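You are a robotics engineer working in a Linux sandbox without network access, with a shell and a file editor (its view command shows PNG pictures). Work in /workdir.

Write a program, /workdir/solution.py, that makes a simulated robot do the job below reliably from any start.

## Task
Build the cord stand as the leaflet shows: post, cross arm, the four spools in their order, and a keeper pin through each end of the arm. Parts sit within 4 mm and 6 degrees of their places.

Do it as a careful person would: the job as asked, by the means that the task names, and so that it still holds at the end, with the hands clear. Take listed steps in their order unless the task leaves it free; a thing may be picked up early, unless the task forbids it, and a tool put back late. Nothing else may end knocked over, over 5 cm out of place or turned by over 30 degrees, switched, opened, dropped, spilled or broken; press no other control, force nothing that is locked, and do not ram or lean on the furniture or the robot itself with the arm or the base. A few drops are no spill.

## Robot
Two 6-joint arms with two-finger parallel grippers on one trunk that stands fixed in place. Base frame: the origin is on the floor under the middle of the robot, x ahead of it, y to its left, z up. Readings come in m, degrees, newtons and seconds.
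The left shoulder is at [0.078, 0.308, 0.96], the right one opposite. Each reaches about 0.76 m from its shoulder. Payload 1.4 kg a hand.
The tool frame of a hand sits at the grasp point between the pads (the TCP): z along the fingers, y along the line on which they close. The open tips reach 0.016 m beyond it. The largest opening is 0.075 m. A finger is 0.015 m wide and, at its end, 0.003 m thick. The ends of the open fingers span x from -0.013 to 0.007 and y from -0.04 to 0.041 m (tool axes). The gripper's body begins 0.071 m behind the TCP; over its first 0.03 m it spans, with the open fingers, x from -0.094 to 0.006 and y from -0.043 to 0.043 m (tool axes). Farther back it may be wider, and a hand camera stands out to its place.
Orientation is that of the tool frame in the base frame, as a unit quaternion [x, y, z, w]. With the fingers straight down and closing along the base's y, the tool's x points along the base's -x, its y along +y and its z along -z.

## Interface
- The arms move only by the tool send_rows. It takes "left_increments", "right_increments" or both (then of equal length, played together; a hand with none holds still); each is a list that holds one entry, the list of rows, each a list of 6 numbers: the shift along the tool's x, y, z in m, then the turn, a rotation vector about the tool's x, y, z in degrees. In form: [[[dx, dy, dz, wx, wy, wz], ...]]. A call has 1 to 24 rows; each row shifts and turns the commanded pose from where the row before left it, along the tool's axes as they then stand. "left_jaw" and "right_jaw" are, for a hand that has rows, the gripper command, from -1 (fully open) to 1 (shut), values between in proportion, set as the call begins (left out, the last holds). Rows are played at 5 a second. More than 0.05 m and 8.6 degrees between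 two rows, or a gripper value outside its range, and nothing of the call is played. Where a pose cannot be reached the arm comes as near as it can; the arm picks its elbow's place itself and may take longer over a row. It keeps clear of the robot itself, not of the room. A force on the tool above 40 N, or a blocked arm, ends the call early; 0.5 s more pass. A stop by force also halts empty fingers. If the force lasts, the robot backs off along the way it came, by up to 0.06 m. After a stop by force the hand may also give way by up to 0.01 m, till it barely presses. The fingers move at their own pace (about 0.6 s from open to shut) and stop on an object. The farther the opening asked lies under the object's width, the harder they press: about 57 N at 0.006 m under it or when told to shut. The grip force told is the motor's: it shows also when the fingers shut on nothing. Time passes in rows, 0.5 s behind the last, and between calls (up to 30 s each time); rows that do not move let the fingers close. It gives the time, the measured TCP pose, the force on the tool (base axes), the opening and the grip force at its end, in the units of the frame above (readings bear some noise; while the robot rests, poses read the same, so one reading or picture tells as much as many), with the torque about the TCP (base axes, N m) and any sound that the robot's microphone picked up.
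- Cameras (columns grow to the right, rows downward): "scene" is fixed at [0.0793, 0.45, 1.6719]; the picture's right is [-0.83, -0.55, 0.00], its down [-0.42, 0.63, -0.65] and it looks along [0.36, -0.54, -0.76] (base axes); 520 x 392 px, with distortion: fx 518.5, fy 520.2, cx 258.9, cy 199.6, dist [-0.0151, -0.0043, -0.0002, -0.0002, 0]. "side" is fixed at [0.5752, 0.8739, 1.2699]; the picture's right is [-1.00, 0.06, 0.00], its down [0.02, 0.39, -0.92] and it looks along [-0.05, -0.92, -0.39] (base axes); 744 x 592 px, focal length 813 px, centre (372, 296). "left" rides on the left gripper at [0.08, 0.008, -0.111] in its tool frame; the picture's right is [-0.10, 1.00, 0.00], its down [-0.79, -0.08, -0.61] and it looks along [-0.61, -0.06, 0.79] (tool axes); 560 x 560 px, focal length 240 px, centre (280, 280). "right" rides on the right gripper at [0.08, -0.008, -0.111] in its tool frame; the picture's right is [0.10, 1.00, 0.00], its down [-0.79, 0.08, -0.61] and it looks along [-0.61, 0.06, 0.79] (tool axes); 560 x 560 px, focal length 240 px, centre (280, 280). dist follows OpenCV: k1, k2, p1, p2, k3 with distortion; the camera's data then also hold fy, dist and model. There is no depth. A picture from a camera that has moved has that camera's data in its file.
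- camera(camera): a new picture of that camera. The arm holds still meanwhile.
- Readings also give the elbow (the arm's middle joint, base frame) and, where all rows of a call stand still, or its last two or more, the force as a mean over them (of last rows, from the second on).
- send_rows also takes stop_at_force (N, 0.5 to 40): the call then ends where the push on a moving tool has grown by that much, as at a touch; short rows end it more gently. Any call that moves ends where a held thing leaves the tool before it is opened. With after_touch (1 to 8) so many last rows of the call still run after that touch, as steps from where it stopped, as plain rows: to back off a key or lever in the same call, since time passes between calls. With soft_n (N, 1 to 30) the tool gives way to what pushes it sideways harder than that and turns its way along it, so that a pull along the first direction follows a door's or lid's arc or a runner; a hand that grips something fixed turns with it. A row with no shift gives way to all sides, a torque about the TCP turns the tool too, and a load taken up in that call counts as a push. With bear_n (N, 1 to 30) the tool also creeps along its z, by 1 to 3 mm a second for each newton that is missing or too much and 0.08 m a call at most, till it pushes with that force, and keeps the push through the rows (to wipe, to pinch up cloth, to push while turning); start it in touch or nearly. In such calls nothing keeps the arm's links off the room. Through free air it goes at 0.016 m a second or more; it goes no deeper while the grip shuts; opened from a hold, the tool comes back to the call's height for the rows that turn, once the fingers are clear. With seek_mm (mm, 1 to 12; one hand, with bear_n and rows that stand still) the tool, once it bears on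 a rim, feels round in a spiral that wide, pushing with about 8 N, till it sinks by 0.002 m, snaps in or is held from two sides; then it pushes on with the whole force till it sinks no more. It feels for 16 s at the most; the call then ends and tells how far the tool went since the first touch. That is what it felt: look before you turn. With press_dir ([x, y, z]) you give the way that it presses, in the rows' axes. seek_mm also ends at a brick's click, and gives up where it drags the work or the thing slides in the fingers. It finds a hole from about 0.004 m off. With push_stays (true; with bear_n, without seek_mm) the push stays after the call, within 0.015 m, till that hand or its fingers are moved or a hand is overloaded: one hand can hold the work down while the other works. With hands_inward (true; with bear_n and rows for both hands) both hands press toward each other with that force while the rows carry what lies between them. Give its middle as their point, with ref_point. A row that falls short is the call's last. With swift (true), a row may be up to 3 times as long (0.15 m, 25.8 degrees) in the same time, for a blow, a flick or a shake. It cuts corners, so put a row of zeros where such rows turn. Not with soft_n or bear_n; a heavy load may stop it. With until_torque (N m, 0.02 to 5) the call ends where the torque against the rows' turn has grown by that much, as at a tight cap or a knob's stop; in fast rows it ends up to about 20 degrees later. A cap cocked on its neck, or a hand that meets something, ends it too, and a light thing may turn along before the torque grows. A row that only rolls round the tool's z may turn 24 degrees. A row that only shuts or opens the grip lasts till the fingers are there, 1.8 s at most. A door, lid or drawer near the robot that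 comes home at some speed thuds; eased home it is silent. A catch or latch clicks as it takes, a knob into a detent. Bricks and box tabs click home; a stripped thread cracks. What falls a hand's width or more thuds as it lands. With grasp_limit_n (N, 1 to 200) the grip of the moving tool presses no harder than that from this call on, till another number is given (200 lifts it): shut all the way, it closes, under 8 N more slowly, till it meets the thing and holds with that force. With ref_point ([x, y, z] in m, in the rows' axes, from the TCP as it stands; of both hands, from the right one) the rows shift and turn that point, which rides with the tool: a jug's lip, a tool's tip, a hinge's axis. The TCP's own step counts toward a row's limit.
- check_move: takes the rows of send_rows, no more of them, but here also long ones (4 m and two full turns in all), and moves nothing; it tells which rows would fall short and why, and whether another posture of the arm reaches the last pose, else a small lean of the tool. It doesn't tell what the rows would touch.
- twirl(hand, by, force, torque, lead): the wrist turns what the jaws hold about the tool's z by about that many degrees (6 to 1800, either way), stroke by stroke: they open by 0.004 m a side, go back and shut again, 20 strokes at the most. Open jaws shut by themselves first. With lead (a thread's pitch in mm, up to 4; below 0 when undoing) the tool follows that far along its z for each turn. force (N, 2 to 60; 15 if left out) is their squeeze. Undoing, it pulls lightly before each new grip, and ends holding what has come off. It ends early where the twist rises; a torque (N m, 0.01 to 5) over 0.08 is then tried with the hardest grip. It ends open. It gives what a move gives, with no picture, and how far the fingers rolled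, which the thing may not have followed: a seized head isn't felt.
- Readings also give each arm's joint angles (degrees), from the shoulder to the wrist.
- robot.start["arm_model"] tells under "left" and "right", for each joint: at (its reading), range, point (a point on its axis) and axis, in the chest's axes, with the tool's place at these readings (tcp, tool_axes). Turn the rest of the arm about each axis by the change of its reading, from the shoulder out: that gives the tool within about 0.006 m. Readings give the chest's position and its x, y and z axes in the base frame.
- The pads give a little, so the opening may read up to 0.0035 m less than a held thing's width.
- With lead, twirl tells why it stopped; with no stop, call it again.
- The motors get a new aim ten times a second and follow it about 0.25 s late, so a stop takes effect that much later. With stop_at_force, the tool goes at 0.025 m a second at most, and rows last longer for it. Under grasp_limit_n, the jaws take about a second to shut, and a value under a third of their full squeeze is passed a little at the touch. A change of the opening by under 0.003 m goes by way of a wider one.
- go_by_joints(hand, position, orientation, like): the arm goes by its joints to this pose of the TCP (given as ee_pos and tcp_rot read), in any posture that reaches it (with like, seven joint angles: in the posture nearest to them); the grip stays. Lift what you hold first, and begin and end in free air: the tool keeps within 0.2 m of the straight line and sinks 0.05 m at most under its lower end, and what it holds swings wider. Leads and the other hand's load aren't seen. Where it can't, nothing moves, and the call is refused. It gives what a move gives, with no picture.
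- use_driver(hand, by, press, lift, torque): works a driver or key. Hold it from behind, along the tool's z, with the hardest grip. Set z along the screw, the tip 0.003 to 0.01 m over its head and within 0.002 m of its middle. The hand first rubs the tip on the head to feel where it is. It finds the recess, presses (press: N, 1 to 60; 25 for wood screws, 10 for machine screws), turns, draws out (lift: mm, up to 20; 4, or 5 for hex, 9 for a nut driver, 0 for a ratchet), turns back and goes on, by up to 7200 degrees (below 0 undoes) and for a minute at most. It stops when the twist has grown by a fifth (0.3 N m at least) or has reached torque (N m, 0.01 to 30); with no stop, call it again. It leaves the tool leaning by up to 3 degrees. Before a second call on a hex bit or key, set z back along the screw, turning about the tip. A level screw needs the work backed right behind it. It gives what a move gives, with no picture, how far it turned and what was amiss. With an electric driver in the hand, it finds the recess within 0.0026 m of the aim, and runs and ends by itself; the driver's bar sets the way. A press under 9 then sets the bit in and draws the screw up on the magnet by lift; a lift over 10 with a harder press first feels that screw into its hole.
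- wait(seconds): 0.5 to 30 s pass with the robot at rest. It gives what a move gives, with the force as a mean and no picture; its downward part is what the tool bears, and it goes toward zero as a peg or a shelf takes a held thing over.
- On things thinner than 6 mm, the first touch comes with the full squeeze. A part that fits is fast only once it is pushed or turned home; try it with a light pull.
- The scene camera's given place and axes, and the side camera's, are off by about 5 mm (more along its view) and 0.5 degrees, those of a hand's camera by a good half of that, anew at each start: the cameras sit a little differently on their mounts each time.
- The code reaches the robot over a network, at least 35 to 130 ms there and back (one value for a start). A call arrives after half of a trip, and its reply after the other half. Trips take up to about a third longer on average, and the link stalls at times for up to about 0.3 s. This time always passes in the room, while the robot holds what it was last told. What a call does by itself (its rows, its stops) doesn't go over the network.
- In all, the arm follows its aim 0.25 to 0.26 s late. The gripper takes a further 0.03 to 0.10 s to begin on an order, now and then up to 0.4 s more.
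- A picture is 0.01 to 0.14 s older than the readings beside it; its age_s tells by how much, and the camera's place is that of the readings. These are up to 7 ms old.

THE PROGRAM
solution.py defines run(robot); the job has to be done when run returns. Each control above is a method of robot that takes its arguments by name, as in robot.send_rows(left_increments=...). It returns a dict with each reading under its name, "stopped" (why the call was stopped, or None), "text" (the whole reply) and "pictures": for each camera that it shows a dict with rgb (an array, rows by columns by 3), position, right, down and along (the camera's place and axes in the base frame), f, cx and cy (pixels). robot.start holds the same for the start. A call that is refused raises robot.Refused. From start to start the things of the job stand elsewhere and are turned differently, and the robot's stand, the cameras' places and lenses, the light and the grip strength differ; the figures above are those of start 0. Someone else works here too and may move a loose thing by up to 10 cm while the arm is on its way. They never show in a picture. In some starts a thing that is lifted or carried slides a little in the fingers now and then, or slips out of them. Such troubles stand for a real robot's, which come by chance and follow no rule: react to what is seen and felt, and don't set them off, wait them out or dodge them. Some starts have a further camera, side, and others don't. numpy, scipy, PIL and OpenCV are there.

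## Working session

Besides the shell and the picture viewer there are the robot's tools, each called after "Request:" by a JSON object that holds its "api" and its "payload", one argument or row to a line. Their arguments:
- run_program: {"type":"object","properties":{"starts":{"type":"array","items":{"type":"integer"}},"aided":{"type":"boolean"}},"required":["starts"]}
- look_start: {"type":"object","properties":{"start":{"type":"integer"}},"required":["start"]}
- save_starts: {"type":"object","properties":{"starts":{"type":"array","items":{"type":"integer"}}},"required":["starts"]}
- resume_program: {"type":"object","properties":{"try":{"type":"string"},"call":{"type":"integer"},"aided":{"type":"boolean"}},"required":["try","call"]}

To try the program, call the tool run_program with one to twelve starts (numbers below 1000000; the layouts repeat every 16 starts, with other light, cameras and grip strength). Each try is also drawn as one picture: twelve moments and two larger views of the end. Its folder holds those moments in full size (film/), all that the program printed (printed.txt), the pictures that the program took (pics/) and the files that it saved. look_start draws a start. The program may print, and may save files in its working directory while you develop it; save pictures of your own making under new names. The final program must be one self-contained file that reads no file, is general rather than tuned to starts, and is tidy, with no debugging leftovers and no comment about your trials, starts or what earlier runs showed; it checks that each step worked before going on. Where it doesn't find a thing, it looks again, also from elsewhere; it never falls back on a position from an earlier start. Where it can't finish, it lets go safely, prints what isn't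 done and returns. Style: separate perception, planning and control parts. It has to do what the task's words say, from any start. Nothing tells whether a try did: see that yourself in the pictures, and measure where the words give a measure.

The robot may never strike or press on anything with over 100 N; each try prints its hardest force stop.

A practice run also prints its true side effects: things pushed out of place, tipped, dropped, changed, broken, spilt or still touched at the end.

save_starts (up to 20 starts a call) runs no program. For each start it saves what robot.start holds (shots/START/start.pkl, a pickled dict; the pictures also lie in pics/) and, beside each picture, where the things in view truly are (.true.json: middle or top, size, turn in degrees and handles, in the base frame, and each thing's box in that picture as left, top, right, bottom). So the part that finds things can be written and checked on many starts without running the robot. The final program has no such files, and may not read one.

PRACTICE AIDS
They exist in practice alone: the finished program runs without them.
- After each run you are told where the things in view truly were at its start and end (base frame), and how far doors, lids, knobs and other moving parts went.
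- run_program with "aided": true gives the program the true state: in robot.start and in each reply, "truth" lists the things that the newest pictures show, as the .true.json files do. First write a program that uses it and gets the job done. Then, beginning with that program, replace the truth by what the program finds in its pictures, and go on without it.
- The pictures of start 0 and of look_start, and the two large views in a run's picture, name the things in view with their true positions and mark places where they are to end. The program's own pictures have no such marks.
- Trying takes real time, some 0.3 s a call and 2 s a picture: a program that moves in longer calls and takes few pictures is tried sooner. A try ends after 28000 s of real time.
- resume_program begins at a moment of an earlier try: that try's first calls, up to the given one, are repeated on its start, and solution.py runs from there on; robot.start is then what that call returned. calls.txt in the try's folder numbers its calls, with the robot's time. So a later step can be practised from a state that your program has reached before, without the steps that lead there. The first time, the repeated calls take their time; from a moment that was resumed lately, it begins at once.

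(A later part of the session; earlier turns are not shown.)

```bash
cd /workdir; ls -la . src dev; wc -l src/*; cat src/a_math.py
```

```text
.:
total 96
drwxr-xr-x  9 agent agent  4096 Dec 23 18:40 .
drwxr-xr-x 22 root  root   4096 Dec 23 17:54 ..
drwxr-xr-x  2 agent agent  4096 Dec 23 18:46 dev
drwxr-xr-x  2 agent agent  4096 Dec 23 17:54 pics
drwxr-xr-x  8 agent agent  4096 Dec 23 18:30 runs
drwxr-xr-x 18 agent agent  4096 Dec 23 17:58 shots
-rw-r--r--  1 agent agent 60105 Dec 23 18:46 solution.py
drwxr-xr-x  2 agent agent  4096 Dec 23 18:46 src
drwxr-xr-x  3 agent agent  4096 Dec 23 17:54 start0
drwxr-xr-x  2 agent agent  4096 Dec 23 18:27 v

dev:
total 228
drwxr-xr-x 2 agent agent  4096 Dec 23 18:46 .
drwxr-xr-x 9 agent agent  4096 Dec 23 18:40 ..
-rw-r--r-- 1 agent agent   839 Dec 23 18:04 an1.py
-rw-r--r-- 1 agent agent  1259 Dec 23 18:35 an10.py
-rw-r--r-- 1 agent agent   933 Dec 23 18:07 an2.py
-rw-r--r-- 1 agent agent   739 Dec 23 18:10 an3.py
-rw-r--r-- 1 agent agent  1796 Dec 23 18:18 an4.py
-rw-r--r-- 1 agent agent  1015 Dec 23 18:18 an5.py
-rw-r--r-- 1 agent agent  1728 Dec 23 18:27 an6.py
-rw-r--r-- 1 agent agent  1775 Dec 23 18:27 an7.py
-rw-r--r-- 1 agent agent   815 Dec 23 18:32 an8.py
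-rw-r--r-- 1 agent agent   964 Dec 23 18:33 an9.py
-rw-r--r-- 1 agent agent  3974 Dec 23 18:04 base0.py
-rw-r--r-- 1 agent agent   389 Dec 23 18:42 build.py
-rw-r--r-- 1 agent agent  2410 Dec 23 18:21 cal1.py
-rw-r--r-- 1 agent agent  4342 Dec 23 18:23 cal2.py
-rw-r--r-- 1 agent agent   993 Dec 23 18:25 cal3.py
-rw-r--r-- 1 agent agent   780 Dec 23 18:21 colour0.py
-rw-r--r-- 1 agent agent   367 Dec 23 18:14 crop.py
-rw-r--r-- 1 agent agent   919 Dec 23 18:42 draw.py
-rw-r--r-- 1 agent agent  2451 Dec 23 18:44 fing.py
-rw-r--r-- 1 agent agent 26220 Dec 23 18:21 lib.py
-rw-r--r-- 1 agent agent  3436 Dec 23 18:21 models_cal.py
-rw-r--r-- 1 agent agent   692 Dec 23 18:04 mont.py
-rw-r--r-- 1 agent agent  1946 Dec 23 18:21 p0_math.py
-rw-r--r-- 1 agent agent  4173 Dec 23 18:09 p1_kin.py
-rw-r--r-- 1 agent agent  4564 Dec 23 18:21 p2_shapes.py
-rw-r--r-- 1 agent agent 11321 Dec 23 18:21 p4_fit.py
-rw-r--r-- 1 agent agent 60105 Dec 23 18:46 sol.py
-rw-r--r-- 1 agent agent  2073 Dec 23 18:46 t_start.py
-rw-r--r-- 1 agent agent  1849 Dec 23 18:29 x_fric.py
-rw-r--r-- 1 agent agent  3205 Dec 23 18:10 x_rig.py

src:
total 84
drwxr-xr-x 2 agent agent  4096 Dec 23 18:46 .
drwxr-xr-x 9 agent agent  4096 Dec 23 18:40 ..
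-rw-r--r-- 1 agent agent  8280 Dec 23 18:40 a_math.py
-rw-r--r-- 1 agent agent 12831 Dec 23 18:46 b_shapes.py
-rw-r--r-- 1 agent agent  1010 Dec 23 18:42 c_colour.py
-rw-r--r-- 1 agent agent 12994 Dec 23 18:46 d_fit.py
-rw-r--r-- 1 agent agent 10556 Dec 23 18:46 e_world.py
-rw-r--r-- 1 agent agent 14434 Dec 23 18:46 f_eyes.py
  209 src/a_math.py
  269 src/b_shapes.py
   15 src/c_colour.py
  253 src/d_fit.py
  234 src/e_world.py
  276 src/f_eyes.py
 1256 total
"""Builds the cord stand: post, cross arm, four spools and two keeper pins.

The file has four parts. Geometry holds the arms' kinematics and the parts' shapes. Perception
fits those shapes to pictures and learns from each picture where the hand truly is. Planning
chooses grasps, resting places and paths. Control drives the soft joints and runs the steps.
"""

import itertools

import cv2
import numpy as np
from scipy.linalg import block_diag
from scipy.spatial import ConvexHull
from scipy.spatial.transform import Rotation

MM = 1e-3
DEG = np.pi / 180
EX, EY, EZ = np.eye(3)
ORIGIN = np.zeros(3)
POSE_UNITS = np.repeat([MM, DEG], 3)
SIDES = {"left": 1, "right": -1}


class Trouble(Exception):
    """A step did not work; it may be tried again after a new look."""


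# ============================================================================
# GEOMETRY
# ============================================================================
# Poses are 4 x 4 matrices. Most helpers also take stacks of them.

def unit(v):
    v = np.asarray(v, float)
    return v / (np.linalg.norm(v, axis=-1, keepdims=True) + 1e-12)


def norm(v):
    return np.linalg.norm(v, axis=-1)


def rot(vector):
    """Rotation matrix of a rotation vector."""
    return Rotation.from_rotvec(vector).as_matrix()


def spin(axis, angle):
    """Rotation matrix about the coordinate axis 0, 1 or 2."""
    angle = np.asarray(angle, float)
    i, j = (axis + 1) % 3, (axis + 2) % 3
    R = np.zeros(angle.shape + (3, 3))
    R[..., axis, axis] = 1
    R[..., i, i] = R[..., j, j] = np.cos(angle)
    R[..., j, i] = np.sin(angle)
    R[..., i, j] = -R[..., j, i]
    return R


def pose(R=np.eye(3), p=ORIGIN):
    R, p = np.asarray(R, float), np.asarray(p, float)
    T = np.zeros(np.broadcast_shapes(R.shape[:-2], p.shape[:-1]) + (4, 4))
    T[..., :3, :3], T[..., :3, 3], T[..., 3, 3] = R, p, 1
    return T


def shift(x=0.0, y=0.0, z=0.0):
    return pose(p=(x, y, z))


def turn(axis, degrees):
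    return pose(spin(axis, np.asarray(degrees) * DEG))


def inv(T):
    R = np.swapaxes(T[..., :3, :3], -1, -2)
    return pose(R, -(R @ T[..., :3, 3:])[..., 0])


def apply(T, points):
    """One point or a list of points, carried by a pose."""
    points = np.asarray(points, float)
    if points.ndim == 1:
        return T[..., :3, :3] @ points + T[..., :3, 3]
    return points @ np.swapaxes(T[..., :3, :3], -1, -2) + T[..., None, :3, 3]


def moved(T, offset):
    """The pose T carried along an offset that is given in the outer frame."""
    return pose(T[..., :3, :3], T[..., :3, 3] + offset)


def nudge(T, x):
    """The pose T shifted by x[:3] and turned by x[3:], both in its own axes."""
    return T @ pose(rot(x[..., 3:]), x[..., :3])


def gap(A, B):
    """The x with nudge(A, x) == B."""
    D = inv(A) @ B
    return np.concatenate([D[..., :3, 3], Rotation.from_matrix(D[..., :3, :3]).as_rotvec()], -1)


def line(A, B, step=8 * MM):
    """Poses from A to B, both included, at most a step or three degrees apart."""
    x = gap(A, B)
    count = int(max(norm(x[:3]) / step, norm(x[3:]) / (3 * DEG))) + 2
    return nudge(A, np.linspace(0, 1, count)[:, None] * x)


def spread(*sigmas):
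    """Covariance of a pose from three sigmas in mm and three in degrees, in its own axes."""
    return np.diag((np.array(sigmas, float) * POSE_UNITS) ** 2)


def adjoint(T):
    """Takes a small motion of the frame T, given in its own axes, into the outer frame's."""
    R = T[:3, :3]
    return np.block([[R, np.cross(T[:3, 3], R.T).T], [np.zeros((3, 3)), R]])


# ----------------------------------------------------------------------------
# Arm kinematics
# ----------------------------------------------------------------------------

REAL_JOINTS = [0, 1, 3, 4, 5, 6]


class Chain:
    """One arm: a swivel, three parallel pitch joints, a wrist yaw and a roll."""

    def __init__(self, start, side):
        model = start["arm_model"][side]
        chest = np.array(start["chest position"], float)
        at = np.array(model["at"])[REAL_JOINTS] * DEG
        point = np.array(model["point"])[REAL_JOINTS] + chest
        axis = np.array(model["axis"])[REAL_JOINTS]
        self.limits = np.array(model["range"])[REAL_JOINTS] * DEG
        self.base = np.r_[point[0, :2], point[1, 2]]
        self.sign = np.ones(6)
        self.sign[0] = np.sign(axis[0, 2])
        plane = spin(2, self.sign[0] * at[0])
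        local = (point - self.base) @ plane
        self.shoulder = local[1, 0]
        self.upper = norm(local[2] - local[1])
        fore = local[3] - local[2]
        self.fore = norm(fore)
        self.elbow_offset = np.arctan2(fore[0], fore[2]) - at[1] - at[2]
        link = plane @ spin(1, at[1:4].sum())
        self.wrist = (point[4] - point[3]) @ link[:, 2]
        self.sign[4] = np.sign(axis[4] @ link[:, 0])
        tool = np.array(model["tool_axes"]).T
        self.sign[5] = np.sign(axis[5] @ tool[:, 2])
        self.tcp = (np.array(model["tcp"]) + chest - point[3] - self.wrist * link[:, 2]) @ tool

    def frames(self, q):
        """Poses of the upper arm, the forearm, the wrist link and the tool; z runs along each."""
        swivel = spin(2, self.sign[0] * q[..., 0])
        upper = pose(swivel @ spin(1, q[..., 1]), self.base + self.shoulder * swivel[..., 0])
        fore = upper @ pose(spin(1, q[..., 2] + self.elbow_offset), self.upper * EZ)
        wrist = fore @ pose(spin(1, q[..., 3] - self.elbow_offset), self.fore * EZ)
        hand = spin(0, self.sign[4] * (q[..., 4] - np.pi / 2)) @ spin(2, self.sign[5] * q[..., 5])
        return upper, fore, wrist, wrist @ pose(hand, self.wrist * EZ + hand @ self.tcp)

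    def fk(self, q):
        return self.frames(q)[3]

    def jacobian(self, q, point=ORIGIN):
        """Per joint: the shift of a point, given in the tool frame, and the tool's turn (base axes)."""
        upper, fore, wrist, tool = self.frames(q)
        centre = apply(wrist, self.wrist * EZ)
        pivots = np.array([self.base, upper[:3, 3], fore[:3, 3], wrist[:3, 3], centre, centre])
        axes = np.array([EZ, upper[:3, 1], upper[:3, 1], upper[:3, 1], wrist[:3, 0], tool[:3, 2]])
        axes *= self.sign[:, None]
        return np.vstack([np.cross(axes, apply(tool, point) - pivots).T, axes.T])

    def ik(self, T):
        """Elbow-up joint angles for a tool pose, limits not checked; NaN beyond reach."""
        R = T[..., :3, :3]
        centre = T[..., :3, 3] - R @ self.tcp - self.base
        swivel = np.arctan2(centre[..., 1], centre[..., 0])
        R = spin(2, -swivel) @ R
        pitch = np.arctan2(R[..., 0, 2], R[..., 2, 2]) % (2 * np.pi)
        dx = norm(centre[..., :2]) - self.shoulder - self.wrist * np.sin(pitch)
        dz = centre[..., 2] - self.wrist * np.cos(pitch)
        c = (dx * dx + dz * dz - self.upper ** 2 - self.fore ** 2) / (2 * self.upper * self.fore)
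        bend = np.arccos(np.where(np.abs(c) < 1, c, np.nan))
        lean = np.arctan2(dx, dz) - np.arctan2(self.fore * np.sin(bend), self.upper + self.fore * c)
        elbow = bend - self.elbow_offset
        yaw = -np.arcsin(np.clip(R[..., 1, 2], -1, 1))
        rest = spin(0, -yaw) @ spin(1, -pitch) @ R
        return np.stack([self.sign[0] * swivel, lean, elbow, pitch - lean - elbow,
                         np.pi / 2 + self.sign[4] * yaw,
                         self.sign[5] * np.arctan2(rest[..., 1, 0], rest[..., 0, 0])], -1)

    def margin(self, q):
        """Angle left to the nearest joint limit, stretched elbow or wrist singularity."""
        left = np.minimum(q - self.limits[:, 0], self.limits[:, 1] - q).min(-1)
        left = np.minimum(left, (q[..., 2] + self.elbow_offset - 15 * DEG) / 2)
        return np.nan_to_num(np.minimum(left, 72 * DEG - np.abs(q[..., 4] - np.pi / 2)), nan=-1.0)

    def weight_torque(self, q):
        """Torque of the arm's own weight about each joint, for links of about a kilogram."""
        upper, fore, wrist, tool = self.frames(q)
        hand = self.jacobian(q, -0.6 * self.tcp)[2] * -1.0
        out = spin(2, self.sign[0] * q[0])[:, 0]
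        reach = np.array([upper[:3, 3], fore[:3, 3], wrist[:3, 3]]) @ out
        hand[1] += (reach[1] - reach[0]) / 2 + (reach[1] + reach[2]) / 2 - reach[0]
        hand[2] += (reach[2] - reach[1]) / 2
        return 9.81 * hand
```

```bash
cd /workdir; cat src/b_shapes.py src/c_colour.py
```

```text
# ----------------------------------------------------------------------------
# Shapes: what things look like and what room they take
# ----------------------------------------------------------------------------

(ANY, TABLE, BOARD, WOOD, PLATE, STEEL, HOLE, YELLOW, HAND,
 RED, BLACK, BLUE, GREEN, RED_CORD, BLACK_CORD, BLUE_CORD, GREEN_CORD) = range(17)
CORD = RED_CORD - RED


class Solid:
    """A convex solid, normals . x <= offsets, of one material."""

    def __init__(self, corners, stuff):
        self.hull = ConvexHull(corners)
        planes = np.unique(self.hull.equations.round(7), axis=0)
        self.normals, self.offsets = planes[:, :3], -planes[:, 3]
        self.low, self.high = corners.min(0), corners.max(0)
        self.centre = (self.low + self.high) / 2
        self.radius = norm(corners - self.centre).max()
        self.stuff = stuff

    def entry(self, origin, rays):
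        """How far each unit ray from the origin runs before it enters; inf for a miss."""
        rate = rays @ self.normals.T
        t = (self.offsets - self.normals @ origin) / np.where(np.abs(rate) < 1e-9, 1e-9, rate)
        near = np.where(rate < 0, t, -np.inf).max(1)
        far = np.where(rate < 0, np.inf, t).min(1)
        return np.where((near < far) & (near > 0), near, np.inf)

    def distance(self, points):
        """A lower bound of the distance to each point, negative inside."""
        return (points @ self.normals.T - self.offsets).max(1)

    def scatter(self, area_each, random):
        """Points strewn evenly over the surface, and their normals."""
        triangles = self.hull.points[self.hull.simplices]
        areas = np.cumsum(norm(np.cross(triangles[:, 1] - triangles[:, 0], triangles[:, 2] - triangles[:, 0]))) / 2
        face = np.searchsorted(areas, np.arange(area_each / 2, areas[-1], area_each))
        shares = random.dirichlet(np.ones(3), len(face))
        return np.einsum("ij,ijk->ik", shares, triangles[face]), self.hull.equations[face, :3]


def outline(hx, hy, r=0.0):
    """Corners of a rounded rectangle, counter-clockwise."""
    n = 12 if r >= min(hx, hy) - 1e-9 else (4 if r > 0 else 0)
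    corners = np.array([(sx * (hx - r) + r * np.cos(a), sy * (hy - r) + r * np.sin(a))
                        for k, (sx, sy) in enumerate(((1, 1), (-1, 1), (-1, -1), (1, -1)))
                        for a in (k + np.linspace(0, 1, n + 1)) * np.pi / 2])
    return corners[norm(corners - np.roll(corners, 1, 0)) > 1e-9]


def at_height(ring, z):
    return np.c_[ring, np.full(len(ring), z)]


class Shape:
    """The solids of one rigid thing, with samples of its edges and its skin. Builders take mm."""

    def __init__(self, spacing):
        self.spacing = spacing
        self.solids = []
        self._edges = []

    def _edge(self, a, b, face1, face2, out, stuff, kind):
        n = max(1, round(norm(b - a) / self.spacing))
        for t in (np.arange(n) + 0.5) / n:
            self._edges.append(np.r_[(a + t * (b - a)) * MM, unit(b - a), face1, face2, out,
                                     norm(b - a) / n * MM, stuff, kind])

    def loft(self, low, high, stuff, rims=(0, 1), sharp_top=False, edges=True):
        """The solid between two rings. A sharp top rim shows even where both its faces do."""
        every = 3 if len(low) >= 48 else 1
        self.solids.append(Solid(np.vstack([low[::every], high[::every]]) * MM, stuff))
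        if not edges:
            return
        up = unit(np.cross(low[1] - low[0], low[2] - low[1]))
        sides = unit(np.cross(np.roll(low, -1, 0) - low, high - low))
        for i, side in enumerate(sides):
            j = (i + 1) % len(low)
            if 0 in rims:
                self._edge(low[i], low[j], side, -up, side - up, stuff, 0)
            if 1 in rims:
                self._edge(high[i], high[j], side, up, side + up, stuff, sharp_top)
            if not sharp_top:
                self._edge(low[i], high[i], sides[i - 1], side, sides[i - 1] + side, stuff, 0)

    def prism(self, centre, hx, hy, z0, z1, stuff, r=0.0, taper=1.0, axes=np.eye(3), **more):
        ring = outline(hx, hy, r)
        self.loft(at_height(ring, z0) @ axes.T + centre, at_height(ring * taper, z1) @ axes.T + centre,
                  stuff, **more)

    def cylinder(self, centre, radius, z0, z1, stuff, **more):
        self.prism(centre, radius, radius, z0, z1, stuff, r=radius, **more)

    def mark(self, points, normals, stuff):
        """A closed outline on a surface, such as the mouth of a hole."""
        normals = np.broadcast_to(normals, points.shape)
        for normal, a, b in zip(normals, points, np.roll(points, -1, 0)):
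            self._edge(a, b, normal, normal, unit((a + b) / 2 - points.mean(0)), stuff, 2)

    def flat_mark(self, centre, half, r, normal, stuff):
        self.mark(at_height(outline(half, half, r)[::2 if r else 1], 0) + centre, normal, stuff)

    def done(self, grain=None):
        """Finish the shape; with a grain (mm), also sample its skin that finely."""
        s = np.array(self._edges).reshape(-1, 18)
        self.points, self.tangents, self.face1, self.face2, self.out = (s[:, i:i + 3] for i in range(0, 15, 3))
        self.lengths, self.stuff = s[:, 15], s[:, 16].astype(int)
        self.sharp, self.marked = s[:, 17] > 0, s[:, 17] > 1
        self.corners = np.vstack([solid.hull.points for solid in self.solids])
        self.centre = (self.corners.min(0) + self.corners.max(0)) / 2
        self.radius = norm(self.corners - self.centre).max()
        if grain:
            self._sample_skin(grain * MM)
        return self

    def _sample_skin(self, grain):
        random, area_each, rows = np.random.default_rng(0), grain ** 2 / 16, []
        for solid in self.solids:
            points, normals = solid.scatter(area_each, random)
            bare = self.distance(points + 0.2 * MM * normals) > 0
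            rows.append(np.c_[points, normals, np.full(len(points), solid.stuff)][bare])
        rows = np.vstack(rows)
        cells = np.c_[np.floor(rows[:, :3] / grain), np.round(rows[:, 3:])]
        _, first, cell, count = np.unique(cells, axis=0, return_index=True, return_inverse=True, return_counts=True)
        mean = np.stack([np.bincount(cell.ravel(), column) for column in rows.T], 1) / count[:, None]
        self.skin, self.skin_normals = mean[:, :3], unit(mean[:, 3:6])
        self.skin_stuff, self.skin_area = rows[first, 6].astype(int), count * area_each
        extra = np.vstack([self.points, self.skin])
        thinned = np.unique(np.floor(extra / grain), axis=0, return_index=True)[1]
        self.probes = np.vstack([np.unique(self.corners.round(6), axis=0), extra[thinned]])

    def distance(self, points, limit=0.05):
        """A lower bound of the distance to each point, cut off at a limit."""
        least = np.full(len(points), limit)
        near = np.flatnonzero(norm(points - self.centre) < self.radius + limit)
        points = points[near]
        for solid in self.solids if len(near) else ():
            boxed = norm(np.maximum(np.maximum(solid.low - points, points - solid.high), 0))
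            some = np.flatnonzero(boxed < least[near])
            if len(some):
                exact = solid.distance(points[some])
                exact = np.where(boxed[some] > 0, np.maximum(exact, boxed[some]), exact)
                least[near[some]] = np.minimum(least[near[some]], exact)
        return least


ALONG_X = np.column_stack([EY, EZ, EX])
AGAINST_X = np.column_stack([EZ, EY, -EX])
AGAINST_Z = np.diag([1.0, -1.0, -1.0])

# Measures of the kit in mm. The board's frame lies on its top, the foot's under its plate.
BOARD_HALF, BOARD_THICK = (120, 340), 9
FOOT_ON_BOARD, HOLDER_ON_BOARD = (-40, 0, 0), (-75, -150, 0)
PLATE_TOP, FOOT_TOP = 8, 36
POST_HALF, POST_SHOULDER, POST_TOP = 11, 104, 124
HUB_HALF, HUB_TOP, ROD_HEIGHT, ROD_RADIUS, ROD_END, PIN_HOLE = 17, 38, 27.5, 6, 124, 111
SPOOL_HALF, FLANGE_RADIUS, CORD_RADIUS = 20, 24, 22
HEAD_HALF, HEAD_RADIUS, PIN_TIP = 7.5, 6.4, 30.5


def table_shape():
    shape = Shape(10)
    shape.prism(np.array([150, 0, 0]), 500, 900, -40, -BOARD_THICK, TABLE, edges=False)
    return shape.done()


def board_shape():
    """The work board with its cradle strips, its pin block and the post's holder."""
    shape = Shape(4)
    shape.prism(ORIGIN, *BOARD_HALF, -BOARD_THICK, 0, BOARD, rims=(1,), sharp_top=True)
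    for x, y, side in itertools.product((-60.1, 50.2), (190.3, 275.3), (-14.55, 14.55)):
        shape.prism(np.array([x + side, y, 0]), 2.85, 21.9, 0, 3, WOOD)
    shape.prism(np.array([-75.1, -252.7, 0]), 13, 44.5, 0, 24, WOOD)
    for y in (-225.2, -280.2):
        shape.flat_mark([-75.1, y, 24], 2.9, 2.9, EZ, HOLE)
    shape.prism(np.array(HOLDER_ON_BOARD), 22, 22, 0, 16, WOOD, r=3)
    return shape.done()


def foot_shape():
    shape = Shape(3)
    shape.prism(ORIGIN, 59.7, 84.6, 0, PLATE_TOP - 0.4, PLATE)
    shape.prism(ORIGIN, 30, 30, PLATE_TOP - 0.4, FOOT_TOP + 0.3, WOOD, r=3.7)
    shape.flat_mark([0, 0, FOOT_TOP + 0.3], 11.15, 0, EZ, HOLE)
    for x, y in itertools.product((-21.05, 21.05), repeat=2):
        shape.flat_mark([x, y, FOOT_TOP], 3.9, 3.9, EZ, STEEL)
    return shape.done(10)


def post_shape():
    """The frame lies in the middle of the lower end."""
    shape = Shape(2)
    shape.prism(ORIGIN, POST_HALF, POST_HALF, 0, POST_SHOULDER + 0.3, WOOD, r=1.2)
    shape.prism(ORIGIN, 7, 7, POST_SHOULDER + 0.3, POST_TOP - 3, WOOD)
    shape.prism(ORIGIN, 7, 7, POST_TOP - 3, POST_TOP, WOOD, taper=0.76)
    return shape.done(7)


def arm_shape():
    """The frame lies in the mouth of the hub's socket, with x along the rod."""
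    shape = Shape(2)
    shape.prism(ORIGIN, HUB_HALF - 0.2, HUB_HALF - 0.3, 0, HUB_TOP + 0.5, WOOD)
    shape.flat_mark(ORIGIN, 7.3, 0, -EZ, HOLE)
    centre = ROD_HEIGHT * EZ
    around = np.arange(16) * np.pi / 8
    x, y = 2.25 * np.cos(around), 2.25 * np.sin(around)
    z = np.sqrt(ROD_RADIUS ** 2 - y * y)
    for end, axes in ((1, ALONG_X), (-1, AGAINST_X)):
        shape.cylinder(centre, ROD_RADIUS, 0, ROD_END - 4.8, STEEL, axes=axes)
        shape.cylinder(centre, ROD_RADIUS, ROD_END - 4.8, ROD_END, STEEL, axes=axes, taper=0.59)
        for up in (1, -1):
            shape.mark(np.c_[x + end * PIN_HOLE, y, up * z] + centre, unit(np.c_[0 * x, y, up * z]), HOLE)
    return shape.done(7)


def spool_shape(colour):
    """The frame lies in the middle, with z along the bore."""
    shape = Shape(2.5)
    shape.cylinder(ORIGIN, CORD_RADIUS, 3 - SPOOL_HALF, SPOOL_HALF - 3, colour + CORD)
    for end, axes in ((1, np.eye(3)), (-1, AGAINST_Z)):
        shape.cylinder(ORIGIN, FLANGE_RADIUS, SPOOL_HALF - 3, SPOOL_HALF, colour, axes=axes)
        shape.flat_mark([0, 0, end * SPOOL_HALF], 7.1, 7.1, end * EZ, HOLE)
    return shape.done(8)


def pin_shape():
    """The frame lies in the middle of the head, and the shaft runs along -z."""
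    shape = Shape(1.5)
    shape.cylinder(ORIGIN, HEAD_RADIUS, 1 - HEAD_HALF, HEAD_HALF - 1, YELLOW)
    for axes in (np.eye(3), AGAINST_Z):
        shape.cylinder(ORIGIN, HEAD_RADIUS, HEAD_HALF - 1, HEAD_HALF, YELLOW, axes=axes, taper=0.84)
    shape.cylinder(ORIGIN, 1.85, HEAD_HALF, PIN_TIP - 3.8, STEEL, axes=AGAINST_Z)
    shape.cylinder(ORIGIN, 1.85, PIN_TIP - 3.8, PIN_TIP, STEEL, axes=AGAINST_Z, taper=0.42)
    return shape.done(3.5)


# Cross-sections of a finger in the tool frame: z, back x, front x, thickness.
FINGER = ((-70, -62, 16.7, 15.7), (-53.5, -49.9, 9.5, 20.7), (-13.1, -26.3, 7.1, 6.7), (14.6, -6.3, 6.0, 2.6))


def finger_shape(side, sections=FINGER):
    """The frame is the tool's, shifted along y into the pad's face."""
    shape = Shape(2)
    rings = [np.array([(front, thick * (side > 0), z), (back, thick * (side > 0), z),
                       (back, -thick * (side < 0), z), (front, -thick * (side < 0), z)])
             for z, back, front, thick in sections]
    for k in range(len(rings) - 1):
        shape.loft(rings[k], rings[k + 1], HAND, rims=(1,) * (k == len(rings) - 2))
    return shape.done(7)


def block_shape(*boxes):
    """A piece of the robot, made of boxes (x from, to, half y, z from, to)."""
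    shape = Shape(10)
    for x0, x1, hy, z0, z1 in boxes:
        shape.prism((x0 + x1) / 2 * EX, (x1 - x0) / 2, hy, z0, z1, HAND, edges=False)
    return shape.done(22)


FINGER_SHAPES = {side: finger_shape(side) for side in (1, -1)}
PALM = block_shape((-94, 16, 48, -101, -67), (-78, -10, 34, -200, -101))
CAMERA = block_shape((-10, 70, 8, -135, -112), (66, 96, 20, -128, -98))
LINKS = (block_shape((-40, 40, 45, -40, 300)), block_shape((-50, 50, 40, -30, 285)),
         block_shape((-70, 40, 40, -30, 105)))
MOUNTS = {"left": pose(rot(np.array([-28.42, -31.32, 91.75]) * DEG), (0.080, 0.008, -0.1117)),
          "right": pose(rot(np.array([-30.6, -27.7, 81.1]) * DEG), (0.080, -0.008, -0.1117))}


# ============================================================================
# PERCEPTION
# ============================================================================

_C={TABLE:((200,178,130),.35,.1),BOARD:((88,118,145),.45,.1),WOOD:((175,125,70),.5,.13),PLATE:((75,72,75),.5,.08),STEEL:((150,145,140),.6,.12),HOLE:((25,18,12),.5,.3),YELLOW:((215,170,25),.45,.25),HAND:((40,40,40),.5,.09),
RED:((180,40,35),.45,.25),BLACK:((35,33,33),.5,.08),BLUE:((50,85,175),.45,.18),GREEN:((40,125,50),.45,.22),RED_CORD:((200,110,100),.45,.3),BLACK_CORD:((95,92,88),.7,.07),BLUE_CORD:((120,140,190),.45,.17),GREEN_CORD:((120,175,120),.45,.2)}
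def usual_tone(stuff):
    l=np.log(np.array(_C[stuff][0])+10.); return np.array([l.mean(),l[0]-l[1],l[2]-l[1]])
def colour_odds(t,stuff):
    if stuff==ANY: return np.zeros(t.shape[:-1],np.float32)
    c,sl,sc=_C[stuff]; m=usual_tone(stuff); s=np.array([sl,sc,sc])
    d=(((t-m)/s)**2).sum(-1)
    return np.log(np.exp(-d/2)*(0.8*0.5*0.5/s.prod())+0.05).astype(np.float32)
```

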